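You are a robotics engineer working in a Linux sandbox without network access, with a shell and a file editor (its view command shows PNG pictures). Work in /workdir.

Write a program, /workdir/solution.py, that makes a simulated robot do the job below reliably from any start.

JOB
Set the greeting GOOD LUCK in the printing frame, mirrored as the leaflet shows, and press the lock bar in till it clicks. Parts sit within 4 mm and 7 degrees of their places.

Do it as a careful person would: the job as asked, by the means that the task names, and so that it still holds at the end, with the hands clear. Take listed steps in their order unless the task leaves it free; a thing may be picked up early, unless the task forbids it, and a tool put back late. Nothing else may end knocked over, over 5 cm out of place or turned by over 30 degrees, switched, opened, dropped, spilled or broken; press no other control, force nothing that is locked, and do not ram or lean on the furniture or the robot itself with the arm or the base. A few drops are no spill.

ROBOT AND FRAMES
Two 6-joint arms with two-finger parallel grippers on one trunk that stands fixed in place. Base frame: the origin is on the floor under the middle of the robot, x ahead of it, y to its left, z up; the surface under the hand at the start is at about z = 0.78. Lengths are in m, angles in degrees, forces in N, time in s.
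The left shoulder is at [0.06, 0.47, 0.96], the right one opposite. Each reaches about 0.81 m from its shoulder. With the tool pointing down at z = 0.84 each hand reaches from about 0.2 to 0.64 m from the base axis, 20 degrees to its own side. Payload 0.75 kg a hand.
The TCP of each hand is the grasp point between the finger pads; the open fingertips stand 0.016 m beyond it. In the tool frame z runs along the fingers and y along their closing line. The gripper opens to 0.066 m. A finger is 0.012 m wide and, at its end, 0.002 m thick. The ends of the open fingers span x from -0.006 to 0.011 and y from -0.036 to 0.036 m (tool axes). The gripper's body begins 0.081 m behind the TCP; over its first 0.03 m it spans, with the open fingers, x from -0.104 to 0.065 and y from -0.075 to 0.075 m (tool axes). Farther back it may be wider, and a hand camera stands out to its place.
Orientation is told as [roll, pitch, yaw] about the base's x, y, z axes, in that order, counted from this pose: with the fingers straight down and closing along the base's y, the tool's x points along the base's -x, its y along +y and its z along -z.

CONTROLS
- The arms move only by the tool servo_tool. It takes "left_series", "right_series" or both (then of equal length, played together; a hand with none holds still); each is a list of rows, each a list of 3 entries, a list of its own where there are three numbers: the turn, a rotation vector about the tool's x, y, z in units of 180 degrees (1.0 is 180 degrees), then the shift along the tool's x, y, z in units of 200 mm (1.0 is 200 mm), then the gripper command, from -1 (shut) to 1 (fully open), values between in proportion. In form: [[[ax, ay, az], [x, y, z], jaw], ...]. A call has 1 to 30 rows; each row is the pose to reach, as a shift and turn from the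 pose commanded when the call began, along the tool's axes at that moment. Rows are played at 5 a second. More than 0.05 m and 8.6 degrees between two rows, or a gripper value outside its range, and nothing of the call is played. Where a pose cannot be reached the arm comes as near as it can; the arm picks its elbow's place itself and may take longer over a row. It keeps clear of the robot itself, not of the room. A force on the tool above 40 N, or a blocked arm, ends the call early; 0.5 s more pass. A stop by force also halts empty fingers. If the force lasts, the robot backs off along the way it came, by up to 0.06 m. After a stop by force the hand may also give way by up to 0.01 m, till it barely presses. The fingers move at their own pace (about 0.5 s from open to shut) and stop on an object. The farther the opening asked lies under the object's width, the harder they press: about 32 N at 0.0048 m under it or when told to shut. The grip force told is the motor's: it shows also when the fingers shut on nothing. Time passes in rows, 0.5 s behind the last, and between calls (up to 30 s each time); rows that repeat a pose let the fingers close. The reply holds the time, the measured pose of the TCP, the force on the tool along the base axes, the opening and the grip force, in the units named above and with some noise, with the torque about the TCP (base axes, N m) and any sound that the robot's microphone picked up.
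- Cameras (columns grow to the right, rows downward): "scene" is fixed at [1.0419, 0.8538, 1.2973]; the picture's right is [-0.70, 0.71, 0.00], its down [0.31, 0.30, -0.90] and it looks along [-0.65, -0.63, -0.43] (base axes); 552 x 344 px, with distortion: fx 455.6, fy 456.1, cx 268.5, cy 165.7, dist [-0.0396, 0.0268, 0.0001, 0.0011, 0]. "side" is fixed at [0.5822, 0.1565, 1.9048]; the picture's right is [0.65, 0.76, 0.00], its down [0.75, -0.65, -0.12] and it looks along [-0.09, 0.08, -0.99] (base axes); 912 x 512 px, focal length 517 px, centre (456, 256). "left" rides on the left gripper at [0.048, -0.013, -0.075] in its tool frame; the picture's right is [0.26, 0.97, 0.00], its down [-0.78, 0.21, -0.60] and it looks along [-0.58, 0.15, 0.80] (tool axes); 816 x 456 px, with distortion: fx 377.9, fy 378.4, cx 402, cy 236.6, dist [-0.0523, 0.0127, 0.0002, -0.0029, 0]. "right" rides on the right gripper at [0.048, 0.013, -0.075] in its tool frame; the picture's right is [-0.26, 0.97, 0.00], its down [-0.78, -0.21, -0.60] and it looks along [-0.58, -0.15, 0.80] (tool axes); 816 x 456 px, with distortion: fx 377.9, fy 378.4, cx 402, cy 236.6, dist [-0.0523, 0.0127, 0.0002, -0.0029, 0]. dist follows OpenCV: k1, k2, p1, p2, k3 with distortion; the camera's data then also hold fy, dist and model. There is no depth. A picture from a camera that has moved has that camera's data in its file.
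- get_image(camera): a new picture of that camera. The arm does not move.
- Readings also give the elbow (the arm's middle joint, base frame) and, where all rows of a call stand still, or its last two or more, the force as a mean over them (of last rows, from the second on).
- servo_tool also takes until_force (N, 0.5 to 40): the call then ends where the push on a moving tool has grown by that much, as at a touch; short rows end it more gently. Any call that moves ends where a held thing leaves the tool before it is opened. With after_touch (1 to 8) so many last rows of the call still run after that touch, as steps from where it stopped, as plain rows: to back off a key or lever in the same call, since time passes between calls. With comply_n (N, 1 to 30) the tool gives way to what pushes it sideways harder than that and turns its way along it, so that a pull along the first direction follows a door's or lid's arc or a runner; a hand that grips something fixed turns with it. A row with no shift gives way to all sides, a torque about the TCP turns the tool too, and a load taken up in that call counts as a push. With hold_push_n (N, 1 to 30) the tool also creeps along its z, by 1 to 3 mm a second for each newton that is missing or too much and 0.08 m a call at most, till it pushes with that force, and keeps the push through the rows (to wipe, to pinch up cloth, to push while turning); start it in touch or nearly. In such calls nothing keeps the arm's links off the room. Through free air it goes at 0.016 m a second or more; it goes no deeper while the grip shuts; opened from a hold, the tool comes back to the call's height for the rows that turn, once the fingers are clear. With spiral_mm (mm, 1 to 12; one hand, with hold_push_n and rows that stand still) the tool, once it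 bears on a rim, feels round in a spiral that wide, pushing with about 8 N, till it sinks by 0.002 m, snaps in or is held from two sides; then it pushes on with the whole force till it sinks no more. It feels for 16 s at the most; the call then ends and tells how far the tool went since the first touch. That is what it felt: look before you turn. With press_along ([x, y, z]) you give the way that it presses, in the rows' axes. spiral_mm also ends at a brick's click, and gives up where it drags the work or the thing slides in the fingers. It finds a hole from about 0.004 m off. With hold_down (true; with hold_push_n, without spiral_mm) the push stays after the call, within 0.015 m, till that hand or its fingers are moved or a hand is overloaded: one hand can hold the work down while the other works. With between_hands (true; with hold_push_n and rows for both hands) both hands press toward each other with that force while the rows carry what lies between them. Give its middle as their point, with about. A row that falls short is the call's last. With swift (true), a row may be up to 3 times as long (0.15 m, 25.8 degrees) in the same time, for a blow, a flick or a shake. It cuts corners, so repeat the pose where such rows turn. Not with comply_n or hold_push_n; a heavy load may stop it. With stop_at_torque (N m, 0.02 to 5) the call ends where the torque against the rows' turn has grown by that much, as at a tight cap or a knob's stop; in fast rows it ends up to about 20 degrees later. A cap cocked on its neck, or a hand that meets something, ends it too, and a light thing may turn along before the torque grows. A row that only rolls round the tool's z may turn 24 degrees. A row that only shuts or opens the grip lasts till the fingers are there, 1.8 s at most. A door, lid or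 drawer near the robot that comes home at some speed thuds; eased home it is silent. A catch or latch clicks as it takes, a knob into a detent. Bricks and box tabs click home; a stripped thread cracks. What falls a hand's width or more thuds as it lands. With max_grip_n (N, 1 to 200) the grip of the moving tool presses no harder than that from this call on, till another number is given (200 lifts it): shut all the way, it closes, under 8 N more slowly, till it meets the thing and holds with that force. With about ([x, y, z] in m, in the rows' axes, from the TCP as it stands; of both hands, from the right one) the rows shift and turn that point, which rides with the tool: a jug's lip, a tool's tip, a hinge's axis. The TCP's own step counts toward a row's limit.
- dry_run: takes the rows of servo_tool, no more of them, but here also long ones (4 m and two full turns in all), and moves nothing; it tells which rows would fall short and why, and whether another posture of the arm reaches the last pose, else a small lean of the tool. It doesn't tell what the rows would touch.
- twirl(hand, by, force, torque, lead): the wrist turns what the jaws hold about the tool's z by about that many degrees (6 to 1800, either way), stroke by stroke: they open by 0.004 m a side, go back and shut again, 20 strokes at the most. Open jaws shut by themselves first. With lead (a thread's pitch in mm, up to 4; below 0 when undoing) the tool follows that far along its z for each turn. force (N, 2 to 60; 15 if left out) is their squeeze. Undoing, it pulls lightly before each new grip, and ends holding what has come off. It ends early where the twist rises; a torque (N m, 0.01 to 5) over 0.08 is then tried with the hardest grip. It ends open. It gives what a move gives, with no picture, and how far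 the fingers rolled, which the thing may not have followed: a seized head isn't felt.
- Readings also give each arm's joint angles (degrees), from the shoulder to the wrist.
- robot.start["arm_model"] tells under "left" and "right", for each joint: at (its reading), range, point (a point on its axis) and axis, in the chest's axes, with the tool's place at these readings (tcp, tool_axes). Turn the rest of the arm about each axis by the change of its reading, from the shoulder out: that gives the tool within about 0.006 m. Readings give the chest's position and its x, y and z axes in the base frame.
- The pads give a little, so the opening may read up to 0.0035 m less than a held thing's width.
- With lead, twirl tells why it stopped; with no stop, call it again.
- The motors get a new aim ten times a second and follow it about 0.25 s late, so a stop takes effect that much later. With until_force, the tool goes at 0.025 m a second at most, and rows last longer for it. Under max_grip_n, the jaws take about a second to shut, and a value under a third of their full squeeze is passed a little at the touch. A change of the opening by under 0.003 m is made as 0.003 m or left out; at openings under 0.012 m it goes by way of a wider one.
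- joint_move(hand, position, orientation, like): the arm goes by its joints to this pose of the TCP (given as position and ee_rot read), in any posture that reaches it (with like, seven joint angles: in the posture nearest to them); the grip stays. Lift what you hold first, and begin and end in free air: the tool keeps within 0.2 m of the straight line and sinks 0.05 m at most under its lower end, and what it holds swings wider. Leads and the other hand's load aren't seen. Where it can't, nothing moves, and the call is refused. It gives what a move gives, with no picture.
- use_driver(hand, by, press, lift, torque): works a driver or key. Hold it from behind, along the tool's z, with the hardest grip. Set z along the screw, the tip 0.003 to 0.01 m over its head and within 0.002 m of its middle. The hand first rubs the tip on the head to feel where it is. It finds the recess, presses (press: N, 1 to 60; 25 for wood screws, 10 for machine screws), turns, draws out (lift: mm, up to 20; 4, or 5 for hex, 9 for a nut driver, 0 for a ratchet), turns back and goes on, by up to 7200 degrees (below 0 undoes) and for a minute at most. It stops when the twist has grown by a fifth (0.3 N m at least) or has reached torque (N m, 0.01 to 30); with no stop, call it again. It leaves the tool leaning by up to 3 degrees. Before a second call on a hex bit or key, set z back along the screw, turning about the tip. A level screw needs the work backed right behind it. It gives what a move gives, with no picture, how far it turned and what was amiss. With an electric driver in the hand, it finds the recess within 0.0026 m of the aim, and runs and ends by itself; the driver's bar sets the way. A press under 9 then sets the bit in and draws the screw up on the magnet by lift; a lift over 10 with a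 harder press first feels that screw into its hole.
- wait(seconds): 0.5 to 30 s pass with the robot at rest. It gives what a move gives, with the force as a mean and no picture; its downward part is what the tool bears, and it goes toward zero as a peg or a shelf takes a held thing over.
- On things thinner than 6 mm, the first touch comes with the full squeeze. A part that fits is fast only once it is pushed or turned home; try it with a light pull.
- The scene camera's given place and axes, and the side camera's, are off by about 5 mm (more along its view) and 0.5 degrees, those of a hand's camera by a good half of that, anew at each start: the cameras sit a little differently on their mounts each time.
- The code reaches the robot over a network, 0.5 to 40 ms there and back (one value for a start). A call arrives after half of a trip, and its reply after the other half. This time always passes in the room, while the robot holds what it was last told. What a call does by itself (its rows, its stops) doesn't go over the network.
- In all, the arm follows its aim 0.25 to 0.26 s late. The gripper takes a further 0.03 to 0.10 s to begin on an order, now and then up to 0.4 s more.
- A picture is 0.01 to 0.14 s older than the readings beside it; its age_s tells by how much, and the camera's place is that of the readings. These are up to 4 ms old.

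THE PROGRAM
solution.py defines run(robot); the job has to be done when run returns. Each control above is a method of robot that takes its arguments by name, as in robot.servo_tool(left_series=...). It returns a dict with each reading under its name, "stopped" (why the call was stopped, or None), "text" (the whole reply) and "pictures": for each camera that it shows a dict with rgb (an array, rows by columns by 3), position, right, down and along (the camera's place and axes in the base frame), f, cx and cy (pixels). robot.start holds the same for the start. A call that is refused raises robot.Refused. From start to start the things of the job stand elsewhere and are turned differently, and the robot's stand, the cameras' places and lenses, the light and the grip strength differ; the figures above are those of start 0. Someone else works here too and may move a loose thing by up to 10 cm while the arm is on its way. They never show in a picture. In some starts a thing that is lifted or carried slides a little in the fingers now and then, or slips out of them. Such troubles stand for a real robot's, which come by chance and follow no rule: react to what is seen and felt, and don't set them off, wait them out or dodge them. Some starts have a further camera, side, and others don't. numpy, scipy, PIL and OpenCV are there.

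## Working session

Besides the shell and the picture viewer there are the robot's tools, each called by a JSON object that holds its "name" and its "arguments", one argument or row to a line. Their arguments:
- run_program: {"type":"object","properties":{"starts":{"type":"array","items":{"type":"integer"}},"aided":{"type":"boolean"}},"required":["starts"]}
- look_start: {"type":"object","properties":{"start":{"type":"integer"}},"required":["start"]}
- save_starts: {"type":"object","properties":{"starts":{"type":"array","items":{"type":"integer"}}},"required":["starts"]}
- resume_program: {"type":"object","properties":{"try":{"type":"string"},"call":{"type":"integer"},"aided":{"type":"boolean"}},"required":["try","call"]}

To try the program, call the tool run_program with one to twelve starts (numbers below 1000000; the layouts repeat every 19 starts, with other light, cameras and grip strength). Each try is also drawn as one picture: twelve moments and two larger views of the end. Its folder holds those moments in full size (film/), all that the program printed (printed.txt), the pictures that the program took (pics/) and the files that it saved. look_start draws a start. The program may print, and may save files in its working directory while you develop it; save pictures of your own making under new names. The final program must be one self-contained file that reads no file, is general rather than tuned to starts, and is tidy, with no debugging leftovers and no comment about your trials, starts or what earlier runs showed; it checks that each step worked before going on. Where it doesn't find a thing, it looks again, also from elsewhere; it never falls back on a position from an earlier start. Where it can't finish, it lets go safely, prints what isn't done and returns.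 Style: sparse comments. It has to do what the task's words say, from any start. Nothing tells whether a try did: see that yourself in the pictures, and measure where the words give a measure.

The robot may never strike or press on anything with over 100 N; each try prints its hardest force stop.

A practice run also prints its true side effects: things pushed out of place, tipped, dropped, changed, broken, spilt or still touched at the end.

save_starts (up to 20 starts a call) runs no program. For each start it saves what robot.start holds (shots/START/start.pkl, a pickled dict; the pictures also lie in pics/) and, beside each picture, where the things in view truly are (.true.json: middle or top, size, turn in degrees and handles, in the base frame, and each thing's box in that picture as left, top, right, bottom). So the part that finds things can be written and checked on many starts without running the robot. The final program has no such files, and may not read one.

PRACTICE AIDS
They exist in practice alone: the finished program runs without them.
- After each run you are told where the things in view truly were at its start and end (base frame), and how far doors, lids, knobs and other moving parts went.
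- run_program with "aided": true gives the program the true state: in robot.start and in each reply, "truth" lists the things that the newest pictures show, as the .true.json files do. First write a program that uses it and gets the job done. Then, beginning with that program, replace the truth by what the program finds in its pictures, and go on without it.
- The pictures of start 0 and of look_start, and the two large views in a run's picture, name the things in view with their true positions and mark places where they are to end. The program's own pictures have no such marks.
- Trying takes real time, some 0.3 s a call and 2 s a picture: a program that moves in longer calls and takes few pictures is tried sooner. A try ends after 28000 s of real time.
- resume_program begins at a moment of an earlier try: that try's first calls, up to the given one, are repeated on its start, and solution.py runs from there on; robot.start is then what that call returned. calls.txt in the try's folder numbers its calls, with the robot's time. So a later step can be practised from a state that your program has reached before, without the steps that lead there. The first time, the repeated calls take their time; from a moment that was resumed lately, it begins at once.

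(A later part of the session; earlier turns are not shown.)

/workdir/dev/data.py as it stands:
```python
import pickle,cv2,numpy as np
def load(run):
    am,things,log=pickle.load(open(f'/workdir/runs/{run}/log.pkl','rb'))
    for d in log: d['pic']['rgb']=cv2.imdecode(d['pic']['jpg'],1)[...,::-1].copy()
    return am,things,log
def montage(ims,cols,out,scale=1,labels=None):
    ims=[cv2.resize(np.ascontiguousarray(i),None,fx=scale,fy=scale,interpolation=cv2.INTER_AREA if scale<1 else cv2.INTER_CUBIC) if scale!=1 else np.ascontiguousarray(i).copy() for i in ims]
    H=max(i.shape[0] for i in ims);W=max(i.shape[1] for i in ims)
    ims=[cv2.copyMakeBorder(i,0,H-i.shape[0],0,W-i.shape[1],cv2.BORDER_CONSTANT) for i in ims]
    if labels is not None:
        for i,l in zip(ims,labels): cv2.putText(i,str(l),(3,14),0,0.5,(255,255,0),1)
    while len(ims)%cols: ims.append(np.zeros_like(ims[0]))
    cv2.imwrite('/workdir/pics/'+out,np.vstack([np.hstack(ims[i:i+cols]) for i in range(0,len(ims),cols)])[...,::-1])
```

```bash
cd /workdir; export OMP_NUM_THREADS=1 OPENBLAS_NUM_THREADS=1; cat > dev/an3.py <<'E'
import sys;sys.path.insert(0,'dev')
import pickle,numpy as np
np.set_printoptions(precision=2,suppress=True,linewidth=200)
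def design(r,prev,level):
    q,e,Jc,C,Rt,pt,A,P,tk,_,cmd=r
    cols=[Jc, np.block([[Rt,np.zeros((3,3))],[np.zeros((3,3)),Rt]])]; sig=[np.radians([1,1,1.5,2,2,4]),np.r_[[.003]*3,np.radians([.3]*3)]]
    if level>=1:
        com=[(P[2]+P[1])/2,(P[2]+P[4])/2,pt-0.11*Rt[:,2]]; m=[1,.8,.8]
        tau=[sum(m[k]*np.cross(com[k]-P[j],[0,0,-1])@A[j] for k in range(3) if k>=[0,0,1,2,2,2][j]) for j in range(6)]
        cols.append(Jc*np.array(tau));sig.append(np.radians([1,2,3,10,10,1]))
    if level>=2:
        cols.append(Jc*np.sign(q-prev));sig.append(np.radians([.5]*6))
    if level>=3:
        cols+= [Jc*np.sin(q),Jc*np.cos(q)]; sig+=[np.radians([.5]*6)]*2
    return np.hstack(cols),np.concatenate(sig)
for run in('006_start4','006_start9'):
  for hand in('left','right'):
    rows=pickle.load(open(f'dev/{run}_{hand}_err.pkl','rb'))
    for level in range(4):
        D=[design(r,rows[i-1][0],level) for i,r in enumerate(rows)]; w=np.ones(len(rows))
        W=[np.linalg.inv(r[3]+np.diag(np.r_[[.0005]*3,np.radians([.1]*3)]**2)) for r in rows]
        for it in range(10):
            H=np.diag(1/D[0][1]**2)+sum(wi*d.T@Wi@d for wi,(d,_),Wi in zip(w,D,W))
            x=np.linalg.solve(H,sum(wi*d.T@Wi@r[1] for wi,(d,_),Wi,r in zip(w,D,W,rows)))
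            E=np.array([r[1]-d@x for (d,_),r in zip(D,rows)]); chi=np.array([e@Wi@e for e,Wi in zip(E,W)]); w=1/(1+chi/10)
        Et=np.array([e[:3]+np.cross(e[3:],r[5]-r[8]) for e,r in zip(E,rows)])
        print(run,hand,level,'tcp',np.median(np.abs(Et),0)*1480,'rot',np.degrees(np.median(np.abs(E[:,3:]),0))*1.48,'chi',np.median(chi).round(1))
        print('      dq',np.degrees(x[:6]),'mount',x[6:9]*1000,np.degrees(x[9:12]),np.degrees(x[12:24]))
E
python3 dev/an3.py
```

```text
006_start4 left 0 tcp [0.6  1.16 0.61] rot [0.15 0.16 0.11] chi 8.8
      dq [ 0.01  0.88 -0.95 -1.18  1.69  3.86] mount [-0.68 -0.1   2.24] [-0.08 -0.3  -0.04] []
006_start4 left 1 tcp [0.45 0.97 0.48] rot [0.18 0.16 0.1 ] chi 9.4
      dq [ 0.01  1.21 -0.47 -1.18  1.66  3.85] mount [-0.68 -0.12  1.92] [-0.09 -0.34 -0.04] [ 0.   -0.39 -1.53 -4.61 -1.08  0.  ]
006_start4 left 2 tcp [0.49 0.97 0.44] rot [0.17 0.18 0.09] chi 7.7
      dq [ 0.02  1.28 -0.39 -1.18  1.65  3.85] mount [-0.66 -0.05  1.69] [-0.09 -0.33 -0.04] [ 0.   -0.46 -1.75 -5.46  2.09  0.   -0.02  0.02 -0.01 -0.03  0.05  0.01]
006_start4 left 3 tcp [0.44 0.66 0.51] rot [0.17 0.14 0.11] chi 7.4
      dq [ 0.12  0.33 -0.63 -1.01  1.53  3.88] mount [-0.7  -0.07  1.47] [-0.09 -0.33 -0.04] [ 0.    1.37 -1.89 -1.18  7.76  0.   -0.01  0.03 -0.02 -0.03  0.04 -0.03]
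006_start4 right 0 tcp [1.13 1.19 1.76] rot [0.84 0.39 0.3 ] chi 42.6
      dq [-0.35  0.54 -0.72 -0.69  1.87  3.5 ] mount [-3.27  1.8   6.07] [ 0.21  0.04 -0.01] []
006_start4 right 1 tcp [1.08 1.35 1.7 ] rot [0.79 0.45 0.3 ] chi 38.8
      dq [-0.34  0.7  -0.52 -0.71  1.91  3.5 ] mount [-3.12  1.86  6.22] [ 0.2   0.07 -0.01] [ 0.   -0.19 -0.73  4.74  4.11  0.  ]
006_start4 right 2 tcp [1.02 1.18 1.77] rot [0.76 0.47 0.24] chi 36.6
      dq [-0.31  0.57 -0.52 -0.75  1.97  3.39] mount [-3.14  1.75  6.75] [ 0.17  0.05 -0.01] [ 0.   -0.06 -1.01  5.8   0.27 -0.   -0.02  0.06  0.1   0.03  0.04 -0.19]
006_start4 right 3 tcp [0.9  0.98 1.75] rot [0.74 0.4  0.29] chi 50.1
      dq [-0.22  0.37  0.   -0.8   1.73  3.21] mount [-3.11  1.64  6.87] [ 0.18  0.02 -0.01] [ 0.    0.12 -0.75  4.78  0.66  0.    0.01  0.05  0.09  0.08 -0.02 -0.13]
006_start9 left 0 tcp [0.48 0.68 0.23] rot [0.1  0.13 0.04] chi 3.5
      dq [-0.53  0.23 -0.41  0.67  0.94 -2.53] mount [ 0.54 -1.63 -0.81] [-0.04 -0.11  0.03] []
006_start9 left 1 tcp [0.54 0.58 0.22] rot [0.12 0.1  0.04] chi 3.7
      dq [-0.53  0.22  0.01  0.67  0.96 -2.54] mount [ 0.48 -1.63 -0.91] [-0.04 -0.13  0.03] [ 0.    0.04 -1.32 -3.33  2.39  0.  ]
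006_start9 left 2 tcp [0.52 0.61 0.23] rot [0.12 0.09 0.05] chi 3.6
      dq [-0.53  0.19 -0.    0.67  0.97 -2.54] mount [ 0.49 -1.64 -0.85] [-0.04 -0.13  0.03] [ 0.    0.07 -1.29 -3.3   2.42  0.    0.   -0.01  0.01 -0.    0.01  0.01]
006_start9 left 3 tcp [0.53 0.45 0.22] rot [0.11 0.09 0.04] chi 3.0
      dq [-0.41 -0.39 -0.1   0.85  0.96 -2.54] mount [ 0.46 -1.62 -0.52] [-0.03 -0.14  0.03] [ 0.    0.66 -0.49 -5.77  2.76  0.    0.01 -0.01 -0.    0.    0.    0.  ]
006_start9 right 0 tcp [0.43 1.21 0.29] rot [0.09 0.1  0.14] chi 10.9
      dq [ 0.32 -0.73  0.99  0.68 -1.64  3.47] mount [ 1.43 -3.54  3.  ] [0.14 0.1  0.05] []
006_start9 right 1 tcp [0.41 1.26 0.39] rot [0.13 0.14 0.1 ] chi 8.8
      dq [ 0.33 -1.34  1.44  0.63 -1.51  3.46] mount [ 1.41 -3.58  3.81] [0.13 0.15 0.05] [ 0.    0.67 -1.56  8.99  3.43 -0.  ]
006_start9 right 2 tcp [0.48 1.18 0.37] rot [0.14 0.12 0.1 ] chi 8.7
      dq [ 0.32 -1.37  1.54  0.63 -1.5   3.44] mount [ 1.55 -3.58  3.85] [0.12 0.14 0.05] [ 0.    0.71 -1.87  8.95  3.92 -0.    0.03 -0.01 -0.01  0.01  0.01 -0.06]
006_start9 right 3 tcp [0.38 0.76 0.31] rot [0.12 0.14 0.07] chi 6.6
      dq [ 0.22 -0.54  1.44  0.67 -1.31  3.46] mount [ 1.51 -3.56  3.94] [0.11 0.12 0.06] [ 0.   -0.25 -2.05  3.69  5.15 -0.    0.03 -0.01 -0.03  0.02 -0.02  0.14]
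```

```bash
cd /workdir; cat > dev/arm0.py <<'E'
import numpy as np, cv2, pickle, time
from scipy.spatial.transform import Rotation as Rot
DOWN=np.diag([-1.,1,-1])
def rot_of(e): return Rot.from_euler('xyz',e,degrees=True).as_matrix()@DOWN
def euler_of(R): return Rot.from_matrix(R@DOWN).as_euler('xyz',degrees=True)
def rv(v): return Rot.from_rotvec(v).as_matrix()
def rz(a): return rv(np.multiply.outer(a,[0,0,1.]))
def ry(a): return rv(np.multiply.outer(a,[0,1.,0]))
def rlog(R): return Rot.from_matrix(R).as_rotvec()
def wrap(a): return (a+np.pi)%(2*np.pi)-np.pi
L1=np.hypot(.06,.3);A1=np.arctan2(.06,.3);L2=.3;L3=.1997
class Arm:
    def __init__(s,robot,name,log):
        s.robot=robot;s.name=name;s.side=1 if name=='left' else -1;s.S=np.array([.06,.47*s.side,.96]);s.log=log
        s.read(robot.start); s.qc=s.q+s.sag(s.q); s.jaw=1; s.bias=np.zeros((2,6))
    def fk(s,q):
        F=rz(q[0])@ry(q[1]+q[2]);R=F@rz(q[3])@ry(q[4])@rz(q[5])
        e=s.S+L1*(rz(q[0])@ry(q[1]+A1))[:,2]
        return e+L2*F[:,2]+L3*R[:,2],R
    def ik(s,p,R):
        w=p-L3*R[:,2]-s.S;d=np.linalg.norm(w);r=np.hypot(w[0],w[1])
        c=np.arccos(np.clip((d*d-L1*L1-L2*L2)/(2*L1*L2),-1,1))
        a=np.arctan2(r,w[2])-np.arctan2(L2*np.sin(c),L1+L2*np.cos(c));h=np.arctan2(w[1],w[0])
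        M=(rz(h)@ry(a+c)).T@R
        return np.array([h,a-A1,c+A1,np.arctan2(M[1,2],M[0,2]),np.arccos(M[2,2]),np.arctan2(M[2,1],-M[2,0])])
    def sag(s,q):
        a=q[1]+A1;b=q[1]+q[2];t=np.sin(b+q[4])
        return np.radians([0,-(0.95*np.sin(a)+0.42*np.sin(b)+0.1*t),-(0.6*np.sin(b)+0.15*t),0,0.2,0])
    def band(s,q):
        return np.radians([.17,.1,.05,.1,.28,.22])+0.72*np.abs(s.sag(q))*[0,1,1,0,0,0]
    def read(s,r):
        s.r=r;s.q=s.ik(np.array(r[s.name+'_position']),rot_of(r[s.name+'_ee_rot']));s.width=r[s.name+'_width']
    def rec(s,tag,**kw): s.log.append(dict(hand=s.name,tag=tag,q=s.q.copy(),qc=s.qc.copy(),r={k:v for k,v in s.r.items() if k not in('pictures','truth')},**kw))
    def jm(s,p,R):
        q0=s.q;q=s.ik(np.array(p),R);s.qc=q+s.sag(q);p,R=s.fk(s.qc)
        s.read(s.robot.joint_move(hand=s.name,position=p.tolist(),orientation=euler_of(R).tolist()));s.rec('jm',q0=q0,qt=q)
    def send(s,qs,jaw=None,**kw):
        p0,R0=s.fk(s.qc);rows=[]
        if jaw is not None:s.jaw=jaw
        for q in qs:
            p,R=s.fk(q);rows.append([(rlog(R0.T@R)/np.pi).tolist(),(R0.T@(p-p0)/.2).tolist(),s.jaw])
        s.read(s.robot.servo_tool(**{s.name+'_series':rows},**kw));s.qc=qs[-1]
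    def line(s,p,R,step=.004,relax=0,hold=1,tag='line'):
        p0,R0=s.fk(s.q);w=rlog(R@R0.T);n=int(np.ceil(max(np.linalg.norm(p-p0)/step,np.linalg.norm(w)/.1,1)));q0=s.q
        prev=s.q;e=s.qc-s.q-s.sag(s.q);qs=[]
        for f in np.arange(1,n+1)/n:
            q=s.ik(p0+f*(p-p0),rv(f*w)@R0);d=q-prev;mv=np.abs(d)>np.radians(.02)
            e=np.where(mv,np.sign(d)*s.band(q),e);prev=np.where(mv,q,prev);qs.append(q+s.sag(q)+e)
        qe=qs[-1];qs+=[qs[-1]]*hold
        if relax: qs.append(qs[-1]-relax*e)
        s.send(qs);s.rec(tag,q0=q0,qt=q,qe=qe)
        return (s.fk(s.q)[0]-p)*1000
    def grip(s,j,n=3,**kw): s.send([s.qc]*n,j,**kw);s.rec('grip')
    def shot(s,tag,cam=None):
        cam=cam or s.name;r=s.robot.get_image(camera=cam);pic=dict(r['pictures'][cam]);pic['jpg']=cv2.imencode('.png',pic.pop('rgb')[...,::-1])[1]
        s.rec(tag,pic=pic)
def ori(yaw,pitch=0): return rz(np.radians(yaw))@ry(np.radians(pitch))@DOWN
E
cat dev/arm0.py > solution.py; cat >> solution.py <<'E'
def run(robot):
    log=[];L=Arm(robot,'left',log);R=Arm(robot,'right',log);rng=np.random.default_rng(0)
    try:
        L.jm([.3,.12,1.0],ori(0))
        R.jm([.32,-.17,1.05],ori(105,-48))
        for yaw,j in((0,1),(90,1),(90,-.2),(-180+10,-.2),(-90,-1),(-45,1),(45,1)):
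            L.jm([.3,.12,1.0],ori(yaw));L.grip(j);L.shot('hand','right')
        R.jm([.32,-.05,.98],ori(105,-48))
        for yaw,j in((0,1),(90,-.2),(-90,-.2)):
            L.jm([.3,.12,1.0],ori(yaw));L.grip(j);L.shot('finger','right')
        L.grip(1)
        R.jm([.22,-.36,1.05],ori(30))
        for A in(L,R):
            if A is R: L.jm([.22,.36,1.05],ori(-30))
            for k,c in enumerate(([.3,.2],[.42,.1],[.36,0.02],[.27,.1])):
                c=np.array([c[0],c[1]*A.side,.9]);Rt=ori(rng.uniform(-90,90)-50*A.side)
                A.jm(c+[0,0,.03],Rt)
                for i in range(10):
                    d=rng.normal(size=3)*[.001,.006,.002,.015][i%4]
                    if i==4:d=np.array([0,0,-.02])
                    if i==0:d=np.array([0,0,-.03])
                    if i==9:d=np.array([0,0,.03])
                    p=A.fk(A.q)[0]+d
                    e=A.line(p,Rt,relax=.6*(k%2),step=.005)
                    print(A.name,k,np.round(d*1000,1),np.round(e,1))
                A.read(robot.wait(seconds=1.5));A.rec('wait')
    finally:
        pickle.dump((robot.start['arm_model'],None,log),open('log.pkl','wb'))
E
```

```text
(no output)
```

{"name": "run_program", "arguments": {
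  "starts": [2,3,24],
  "aided": true
}}

```text
start 2: the program ran to its end; ended at 201 s after 132 calls; force stops 0; side effects: none; picture: runs/007_start2/film.png
truly, at the start (base frame, m): printing frame middle [0.475, -0.008, 0.797], turned 113.0 degrees; letter g block middle [0.583, -0.124, 0.793], turned 103.0 degrees; letter o block middle [0.538, 0.112, 0.801], turned 107.0 degrees; letter o block middle [0.412, 0.147, 0.801], turned -107.0 degrees; letter d block middle [0.463, -0.132, 0.801], turned 86.0 degrees; letter l block middle [0.496, 0.122, 0.801], turned -101.0 degrees; letter u block middle [0.47, 0.251, 0.801], turned 120.0 degrees; letter c block middle [0.563, 0.253, 0.797], turned 134.0 degrees; letter k block middle [0.373, -0.014, 0.801], turned -71.0 degrees; spacer bar middle [0.369, 0.099, 0.797], turned -88.0 degrees; lock bar middle [0.433, -0.177, 0.798], turned 168.0 degrees; letter q block middle [0.382, 0.19, 0.801], turned -98.0 degrees; letter t block middle [0.446, 0.19, 0.801], turned -83.0 degrees; project board middle [0.441, 0.037, 0.784], turned -90.0 degrees; letter p block middle [0.508, -0.177, 0.801], turned -88.0 degrees; card offcut middle [0.666, 0.187, 0.783], its own corners [[0.678, 0.231, 0.783], [0.622, 0.175, 0.783], [0.654, 0.143, 0.783], [0.71, 0.2, 0.783]], 100% lying open
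truly, at the end (base frame, m): printing frame middle [0.475, -0.008, 0.797], turned 113.0 degrees; letter g block middle [0.583, -0.124, 0.793], turned 103.0 degrees; letter o block middle [0.538, 0.112, 0.801], turned 107.0 degrees; letter o block middle [0.412, 0.147, 0.801], turned -107.0 degrees; letter d block middle [0.463, -0.132, 0.801], turned 86.0 degrees; letter l block middle [0.496, 0.122, 0.801], turned -101.0 degrees; letter u block middle [0.47, 0.251, 0.801], turned 120.0 degrees; letter c block middle [0.563, 0.253, 0.797], turned 134.0 degrees; letter k block middle [0.373, -0.014, 0.801], turned -71.0 degrees; spacer bar middle [0.369, 0.099, 0.797], turned -88.0 degrees; lock bar middle [0.433, -0.177, 0.798], turned 168.0 degrees; project board middle [0.441, 0.037, 0.784], turned -90.0 degrees; letter p block middle [0.508, -0.177, 0.801], turned -88.0 degrees; letter q block middle [0.382, 0.19, 0.801], turned -98.0 degrees; letter t block middle [0.446, 0.19, 0.801], turned -83.0 degrees; leaflet middle [0.454, 0.553, 0.913], turned -84.0 degrees
 1.1]
left 2 [  0.   0. -30.] [ 0.4  0.4 -0.7]
left 2 [9.5 7.9 3.8] [-0.5  1.7 -1.1]
left 2 [-4.4  0.1  1.4] [-0.2 -0.8  0. ]
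left 2 [15.1 -9.3 27.3] [-0.3  0.8 -1.9]
left 2 [  0.   0. -20.] [-1.   0.6 -2.4]
left 2 [ 0.3 12.   1.1] [ 0.3  0.7 -0.6]
left 2 [-1.3 -0.8 -2.2] [0.7 0.9 0.3]
left 2 [-19.2   9.5   8.7] [ 0.2 -0.5 -0.2]
left 2 [ 1.3 -0.8  1.7] [ 0.   0.5 -1.4]
left 2 [ 0.  0. 30.] [-0.   0.2  0.5]
left 3 [  0.   0. -30.] [-0.3 -0.8 -0.7]
left 3 [-3.5 -8.  -8.4] [ 1.5  0.6 -0.4]
left 3 [ 1.   2.  -0.3] [ 0.8 -0.7  0.2]
left 3 [-16.1  13.1 -19.2] [ 0.4 -0.1  0. ]
left 3 [  0.   0. -20.] [-0.7  0.9 -1.2]
left 3 [ 2.3 -3.5  0.7] [0.3 1.5 0.3]
left 3 [-0.2  0.4  1.4] [ 0.1 -0.3 -1. ]
left 3 [-11.4  21.3  10.9] [ 0.6 -0.8 -0.3]
left 3 [0.8 1.2 0.8] [ 0.1  0.7 -0.2]
left 3 [ 0.  0. 30.] [-0.4  0.9  0.3]
right 0 [  0.   0. -30.] [-0.3  0.4  0.2]
right 0 [-3.4 -6.2 -6.3] [-0.2  0.3 -0.2]
right 0 [0.5 0.7 2.6] [-1.5 -1.7 -2.5]
right 0 [-0.2 15.6 21. ] [-0.6  0.1  0.3]
right 0 [  0.   0. -20.] [-0.   0.8  0.5]
right 0 [2.  2.5 2.2] [-0.7 -0.6  0.5]
right 0 [ 0.8  0.6 -0.7] [-0.2 -0.3  0.1]
right 0 [-28.5  -1.6 -12.1] [ 0.1 -0.6 -1.1]
right 0 [ 1.1 -0.3  0.1] [-0.7  0.2 -0.1]
right 0 [ 0.  0. 30.] [ 0.7 -0.6 -1.4]
right 1 [  0.   0. -30.] [ 0.5 -0.2 -1. ]
right 1 [-14.4   3.1  -1.8] [ 0.3  0.1 -2.6]
right 1 [-1.1 -0.5  3.6] [ 0.3 -1.1 -1.9]
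right 1 [ -0.7   1.3 -22.3] [-0.6 -0.5 -0.7]
right 1 [  0.   0. -20.] [-0.6 -0.6 -1.5]
right 1 [0.3 5.5 2.2] [ 0.7 -0.8 -0.1]
right 1 [ 1.2 -0.3 -2.9] [-0.6 -0.5 -1.7]
right 1 [ 15.4 -29.   -3.6] [ 0.9  0.4 -0.4]
right 1 [-0.2 -1.   0.6] [ 0.3 -0.3 -1.4]
right 1 [ 0.  0. 30.] [ 0.6 -0.6 -0. ]
right 2 [  0.   0. -30.] [-0.3 -0.4 -0.8]
right 2 [-11.7  -7.8   6.5] [-0.5 -0.6 -1.3]
right 2 [-0.1 -0.6  3.3] [-0.4 -0.  -1.6]
right 2 [-19.2  -8.8  -7.1] [-0.4 -0.  -1.2]
right 2 [  0.   0. -20.] [-0.3  0.3 -1.6]
right 2 [-9.6  4.4  4.8] [-1.2 -1.8 -2.1]
right 2 [-1.   0.3 -2.6] [ 1.4 -0.  -1.5]
right 2 [-7.1 20.7  2. ] [-0.6 -0.2 -0.4]
right 2 [ 2.3 -0.8  0.6] [-0.5 -0.2 -1.1]
right 2 [ 0.  0. 30.] [ 0.7 -0.8 -0.9]
right 3 [  0.   0. -30.] [ 0.1  0.6 -2.3]
right 3 [-12.1  -3.9   4.1] [-0.9  1.2 -2.9]
right 3 [-1.   2.7  2. ] [-1.2  1.1 -0.1]
right 3 [ -2.3  -7.1 -15.1] [-0.2  0.2  0.8]
right 3 [  0.   0. -20.] [ 1.2  1.4 -0.6]
right 3 [ 9.5 -7.5 -7.1] [-0.2 -0.4 -0.6]
right 3 [-3.5 -1.9 -6.2] [ 1.  -0.7 -0.2]
right 3 [-17.1  19.5  -5.2] [-0.2 -0.8  0.9]
right 3 [ 0.9 -0.5  1.8] [-0.6  0.2 -0.6]
right 3 [ 0.  0. 30.] [0.5 0.  0.3]

start 3: the program ran to its end; ended at 198 s after 132 calls; force stops 0; side effects: none; picture: runs/007_start3/film.png
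truly, at the start (base frame, m): printing frame middle [0.487, 0.032, 0.797], turned -91.0 degrees; letter g block middle [0.556, -0.056, 0.801], turned 6.0 degrees; letter o block middle [0.342, -0.139, 0.801], turned 102.0 degrees; letter o block middle [0.383, 0.24, 0.801], turned -124.0 degrees; letter d block middle [0.376, -0.02, 0.801], turned -116.0 degrees; letter l block middle [0.318, 0.164, 0.79], turned 143.0 degrees; letter u block middle [0.586, 0.026, 0.792], turned -9.0 degrees; letter c block middle [0.492, 0.247, 0.801], turned -146.0 degrees; letter k block middle [0.384, -0.143, 0.801], turned 168.0 degrees; spacer bar middle [0.381, 0.096, 0.797], turned -89.0 degrees; lock bar middle [0.433, -0.187, 0.798], turned 166.0 degrees; letter q block middle [0.395, 0.187, 0.801], turned -99.0 degrees; letter p block middle [0.516, -0.182, 0.801], turned -89.0 degrees; letter t block middle [0.459, 0.185, 0.801], turned -84.0 degrees; project board middle [0.452, 0.033, 0.784], turned -91.0 degrees; card offcut middle [0.666, 0.187, 0.783], its own corners [[0.678, 0.231, 0.783], [0.622, 0.175, 0.783], [0.654, 0.143, 0.783], [0.71, 0.2, 0.783]], 100% lying open
truly, at the end (base frame, m): printing frame middle [0.487, 0.032, 0.797], turned -91.0 degrees; letter g block middle [0.556, -0.056, 0.801], turned 6.0 degrees; letter o block middle [0.342, -0.139, 0.801], turned 102.0 degrees; letter o block middle [0.383, 0.24, 0.801], turned -124.0 degrees; letter d block middle [0.376, -0.02, 0.801], turned -116.0 degrees; letter l block middle [0.318, 0.164, 0.79], turned 143.0 degrees; letter u block middle [0.586, 0.026, 0.792], turned -9.0 degrees; letter c block middle [0.492, 0.247, 0.801], turned -146.0 degrees; letter k block middle [0.384, -0.143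, 0.801], turned 168.0 degrees; spacer bar middle [0.381, 0.096, 0.797], turned -89.0 degrees; lock bar middle [0.433, -0.187, 0.798], turned 166.0 degrees; project board middle [0.452, 0.033, 0.784], turned -91.0 degrees; letter p block middle [0.516, -0.182, 0.801], turned -89.0 degrees; letter q block middle [0.395, 0.187, 0.801], turned -99.0 degrees; leaflet middle [0.457, 0.536, 0.913], turned -94.0 degrees; letter t block middle [0.459, 0.185, 0.801], turned -84.0 degrees
3]
left 2 [  0.   0. -30.] [ 1.5  1.1 -0.9]
left 2 [9.5 7.9 3.8] [-0.7  1.5 -0.6]
left 2 [-4.4  0.1  1.4] [0.1 0.2 0.3]
left 2 [15.1 -9.3 27.3] [-0.8  0.4 -1. ]
left 2 [  0.   0. -20.] [ 0.1 -0.1 -1.1]
left 2 [ 0.3 12.   1.1] [ 0.  -0.1 -0.4]
left 2 [-1.3 -0.8 -2.2] [ 0.1 -0.3  1.5]
left 2 [-19.2   9.5   8.7] [-0.1  0.2 -0.5]
left 2 [ 1.3 -0.8  1.7] [ 0.1  0.6 -0.6]
left 2 [ 0.  0. 30.] [-0.2 -0.1  0.3]
left 3 [  0.   0. -30.] [-0.2  0.6  0.2]
left 3 [-3.5 -8.  -8.4] [ 0.2 -1.2 -0.1]
left 3 [ 1.   2.  -0.3] [ 0.3  0.  -0.5]
left 3 [-16.1  13.1 -19.2] [ 0.1 -0.5 -0.2]
left 3 [  0.   0. -20.] [ 0.1  0.5 -0.2]
left 3 [ 2.3 -3.5  0.7] [ 0.1  0.5 -0.2]
left 3 [-0.2  0.4  1.4] [ 0.3 -0.7 -1. ]
left 3 [-11.4  21.3  10.9] [ 0.3  0.2 -0.6]
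left 3 [0.8 1.2 0.8] [-0.6  0.1 -0.3]
left 3 [ 0.  0. 30.] [-0.  -0.2 -0.1]
right 0 [  0.   0. -30.] [-0.6 -0.3 -0. ]
right 0 [-3.4 -6.2 -6.3] [-0.5  0.1 -0. ]
right 0 [0.5 0.7 2.6] [-0.3 -0.2  0.3]
right 0 [-0.2 15.6 21. ] [-0.2  0.1  0.9]
right 0 [  0.   0. -20.] [-0.4 -0.  -0.8]
right 0 [2.  2.5 2.2] [-0.7 -0.1 -0.2]
right 0 [ 0.8  0.6 -0.7] [ 0.2  0.2 -0.3]
right 0 [-28.5  -1.6 -12.1] [-0.1  0.1 -0.4]
right 0 [ 1.1 -0.3  0.1] [-0.2 -0.6 -0.2]
right 0 [ 0.  0. 30.] [ 1.1 -0.3 -0.2]
right 1 [  0.   0. -30.] [-1.2 -1.  -3.4]
right 1 [-14.4   3.1  -1.8] [-0.5  0.2 -2. ]
right 1 [-1.1 -0.5  3.6] [-1.4 -0.4 -0.5]
right 1 [ -0.7   1.3 -22.3] [-1.1  0.7 -1.7]
right 1 [  0.   0. -20.] [-0.1 -0.2 -2. ]
right 1 [0.3 5.5 2.2] [-0.4  0.3 -0.3]
right 1 [ 1.2 -0.3 -2.9] [-0.6  0.2 -0.2]
right 1 [ 15.4 -29.   -3.6] [ 0.2  0.1 -0.2]
right 1 [-0.2 -1.   0.6] [-0.5  0.6 -1.5]
right 1 [ 0.  0. 30.] [0.3 1.  0.6]
right 2 [  0.   0. -30.] [ 0.3  0.2 -1.8]
right 2 [-11.7  -7.8   6.5] [-0.1  0.4  0.3]
right 2 [-0.1 -0.6  3.3] [-0.6 -0.3  0.8]
right 2 [-19.2  -8.8  -7.1] [-0.6 -0.2  0.3]
right 2 [  0.   0. -20.] [-0.5  0.1 -1.6]
right 2 [-9.6  4.4  4.8] [-0.3  0.2 -1. ]
right 2 [-1.   0.3 -2.6] [-0.  -0.7 -1.7]
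right 2 [-7.1 20.7  2. ] [-0.   0.  -0.8]
right 2 [ 2.3 -0.8  0.6] [ 0.2 -0.6 -0.8]
right 2 [ 0.  0. 30.] [ 0.5 -0.3  0.6]
right 3 [  0.   0. -30.] [-0.9  0.3 -1.3]
right 3 [-12.1  -3.9   4.1] [ 0.1  0.2 -1.3]
right 3 [-1.   2.7  2. ] [-0.1 -0.5  0.2]
right 3 [ -2.3  -7.1 -15.1] [-0.3 -0.1 -0.2]
right 3 [  0.   0. -20.] [ 0.3 -0.4 -0.4]
right 3 [ 9.5 -7.5 -7.1] [-0.6 -0.4 -0.9]
right 3 [-3.5 -1.9 -6.2] [ 0.2 -0.3 -0.4]
right 3 [-17.1  19.5  -5.2] [-0.8 -0.8 -0.7]
right 3 [ 0.9 -0.5  1.8] [-0.7 -0.7 -0.7]
right 3 [ 0.  0. 30.] [-0.5  0.2  0.3]

start 24: the program ran to its end; ended at 200 s after 132 calls; force stops 0; side effects: none; picture: runs/007_start24/film.png
truly, at the start (base frame, m): printing frame middle [0.511, -0.089, 0.797], turned -48.0 degrees; letter g block middle [0.584, -0.277, 0.793], turned -80.0 degrees; letter o block middle [0.402, -0.27, 0.801], turned -119.0 degrees; letter o block middle [0.477, 0.06, 0.801], turned -175.0 degrees; letter d block middle [0.572, 0.06, 0.796], turned -119.0 degrees; letter l block middle [0.44, 0.196, 0.801], turned 94.0 degrees; letter u block middle [0.54, 0.115, 0.801], turned 121.0 degrees; letter c block middle [0.58, 0.174, 0.793], turned -109.0 degrees; letter k block middle [0.516, 0.039, 0.801], turned 85.0 degrees; spacer bar middle [0.387, -0.009, 0.797], turned 70.0 degrees; lock bar middle [0.346, -0.123, 0.798], turned -111.0 degrees; leaflet middle [0.448, 0.434, 0.913], turned -91.0 degrees; project board middle [0.447, -0.05, 0.784], turned -90.0 degrees; letter p block middle [0.515, -0.263, 0.801], turned -88.0 degrees; letter q block middle [0.387, 0.103, 0.801], turned -98.0 degrees; letter t block middle [0.451, 0.103, 0.801], turned -83.0 degrees
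truly, at the end (base frame, m): printing frame middle [0.511, -0.089, 0.797], turned -48.0 degrees; letter g block middle [0.584, -0.277, 0.793], turned -80.0 degrees; letter o block middle [0.402, -0.27, 0.801], turned -119.0 degrees; letter o block middle [0.477, 0.06, 0.801], turned -175.0 degrees; letter d block middle [0.572, 0.06, 0.796], turned -119.0 degrees; letter l block middle [0.44, 0.196, 0.801], turned 94.0 degrees; letter u block middle [0.54, 0.115, 0.801], turned 121.0 degrees; letter c block middle [0.58, 0.174, 0.793], turned -109.0 degrees; letter k block middle [0.516, 0.039, 0.801], turned 85.0 degrees; spacer bar middle [0.387, -0.009, 0.797], turned 70.0 degrees; lock bar middle [0.346, -0.123, 0.798], turned -111.0 degrees; project board middle [0.447, -0.05, 0.784], turned -90.0 degrees; letter q block middle [0.387, 0.103, 0.801], turned -98.0 degrees; leaflet middle [0.448, 0.434, 0.913], turned -91.0 degrees; letter t block middle [0.451, 0.103, 0.801], turned -83.0 degrees; letter p block middle [0.515, -0.263, 0.801], turned -88.0 degrees
0.] [ 0.8 -0.3  0.1]
left 2 [  0.   0. -30.] [ 0.8  0.7 -1.7]
left 2 [9.5 7.9 3.8] [-0.1  1.4 -1.7]
left 2 [-4.4  0.1  1.4] [-0.1 -2.2  0.2]
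left 2 [15.1 -9.3 27.3] [-2.1 -1.1  0.3]
left 2 [  0.   0. -20.] [2.6 1.1 2.3]
left 2 [ 0.3 12.   1.1] [-0.6  0.5  0.8]
left 2 [-1.3 -0.8 -2.2] [-0.6  0.1 -5.2]
left 2 [-19.2   9.5   8.7] [-0.2 -1.2 -0.9]
left 2 [ 1.3 -0.8  1.7] [ 0.  -0.  -0.1]
left 2 [ 0.  0. 30.] [0.4 1.  1.4]
left 3 [  0.   0. -30.] [-0.3 -0.5 -0.6]
left 3 [-3.5 -8.  -8.4] [ 0.1 -0.7  0.1]
left 3 [ 1.   2.  -0.3] [ 0.1 -0.5 -0.8]
left 3 [-16.1  13.1 -19.2] [ 0.5 -1.5 -0.7]
left 3 [  0.   0. -20.] [ 0.9 -0.5  0.2]
left 3 [ 2.3 -3.5  0.7] [0.1 0.9 0. ]
left 3 [-0.2  0.4  1.4] [ 0.4 -0.6 -0.8]
left 3 [-11.4  21.3  10.9] [ 0.7 -0.4 -0.7]
left 3 [0.8 1.2 0.8] [ 0.2 -0.5 -0.4]
left 3 [ 0.  0. 30.] [ 0.3  0.4 -0.2]
right 0 [  0.   0. -30.] [-0.9 -0.3  1.2]
right 0 [-3.4 -6.2 -6.3] [1.3 0.4 1. ]
right 0 [0.5 0.7 2.6] [-0.4 -0.7  0.4]
right 0 [-0.2 15.6 21. ] [ 0.2 -0.8  1.4]
right 0 [  0.   0. -20.] [-0.7  0.8  0.9]
right 0 [2.  2.5 2.2] [-1.6 -1.1 -0.6]
right 0 [ 0.8  0.6 -0.7] [-0.2  0.2  0.2]
right 0 [-28.5  -1.6 -12.1] [ 0.7  0.4 -0.3]
right 0 [ 1.1 -0.3  0.1] [-0.3  0.5  0.2]
right 0 [ 0.  0. 30.] [ 0.8 -1.3 -1.2]
right 1 [  0.   0. -30.] [-0.5 -0.9 -1.5]
right 1 [-14.4   3.1  -1.8] [-0.3  1.2 -0.6]
right 1 [-1.1 -0.5  3.6] [-2.5 -2.2 -3.4]
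right 1 [ -0.7   1.3 -22.3] [ 0.4  1.1 -1.4]
right 1 [  0.   0. -20.] [0.2 0.5 0.1]
right 1 [0.3 5.5 2.2] [-1.3 -0.5 -0. ]
right 1 [ 1.2 -0.3 -2.9] [-1.  -0.6 -1.1]
right 1 [ 15.4 -29.   -3.6] [-0.   0.2  0.3]
right 1 [-0.2 -1.   0.6] [ 0.5  1.3 -0.7]
right 1 [ 0.  0. 30.] [ 1.1 -0.7 -0.4]
right 2 [  0.   0. -30.] [ 0.5  0.8 -0.3]
right 2 [-11.7  -7.8   6.5] [ 1.   0.2 -0.3]
right 2 [-0.1 -0.6  3.3] [ 1.4 -1.2 -0.8]
right 2 [-19.2  -8.8  -7.1] [0.1 0.3 1.3]
right 2 [  0.   0. -20.] [-0.4  0.8  0.9]
right 2 [-9.6  4.4  4.8] [-2.1 -1.2  0.3]
right 2 [-1.   0.3 -2.6] [-0.8  0.3  0.8]
right 2 [-7.1 20.7  2. ] [-1.4 -0.7 -0.7]
right 2 [ 2.3 -0.8  0.6] [ 0.4 -1.2 -0.4]
right 2 [ 0.  0. 30.] [ 0.8 -0.6  0.1]
right 3 [  0.   0. -30.] [ 1.   0.1 -0.5]
right 3 [-12.1  -3.9   4.1] [ 0.5 -0.  -1.1]
right 3 [-1.   2.7  2. ] [-0.5 -0.8  0.7]
right 3 [ -2.3  -7.1 -15.1] [0.4 0.5 0.3]
right 3 [  0.   0. -20.] [-0.7  0.   0.1]
right 3 [ 9.5 -7.5 -7.1] [-0.5 -2.1 -0.5]
right 3 [-3.5 -1.9 -6.2] [0.3 0.3 0.5]
right 3 [-17.1  19.5  -5.2] [-1.2 -0.6  0.6]
right 3 [ 0.9 -0.5  1.8] [ 0.1  0.1 -1.6]
right 3 [ 0.  0. 30.] [ 0.1 -0.1 -0.4]
```

```bash
cd /workdir; python3 -c "
import sys;sys.path.insert(0,'dev')
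from data import *
am,th,log=pickle.load(open('runs/007_start2/log.pkl','rb'))
ims=[cv2.imdecode(d['pic']['jpg'],1)[::-1,::-1,::-1] for d in log if 'pic' in d]
ims=[(255*(i/255.)**0.6).astype(np.uint8)[:,200:650] for i in ims]
montage(ims,4,'m.png',0.9,range(10))
"
```

```text
(no output)
```

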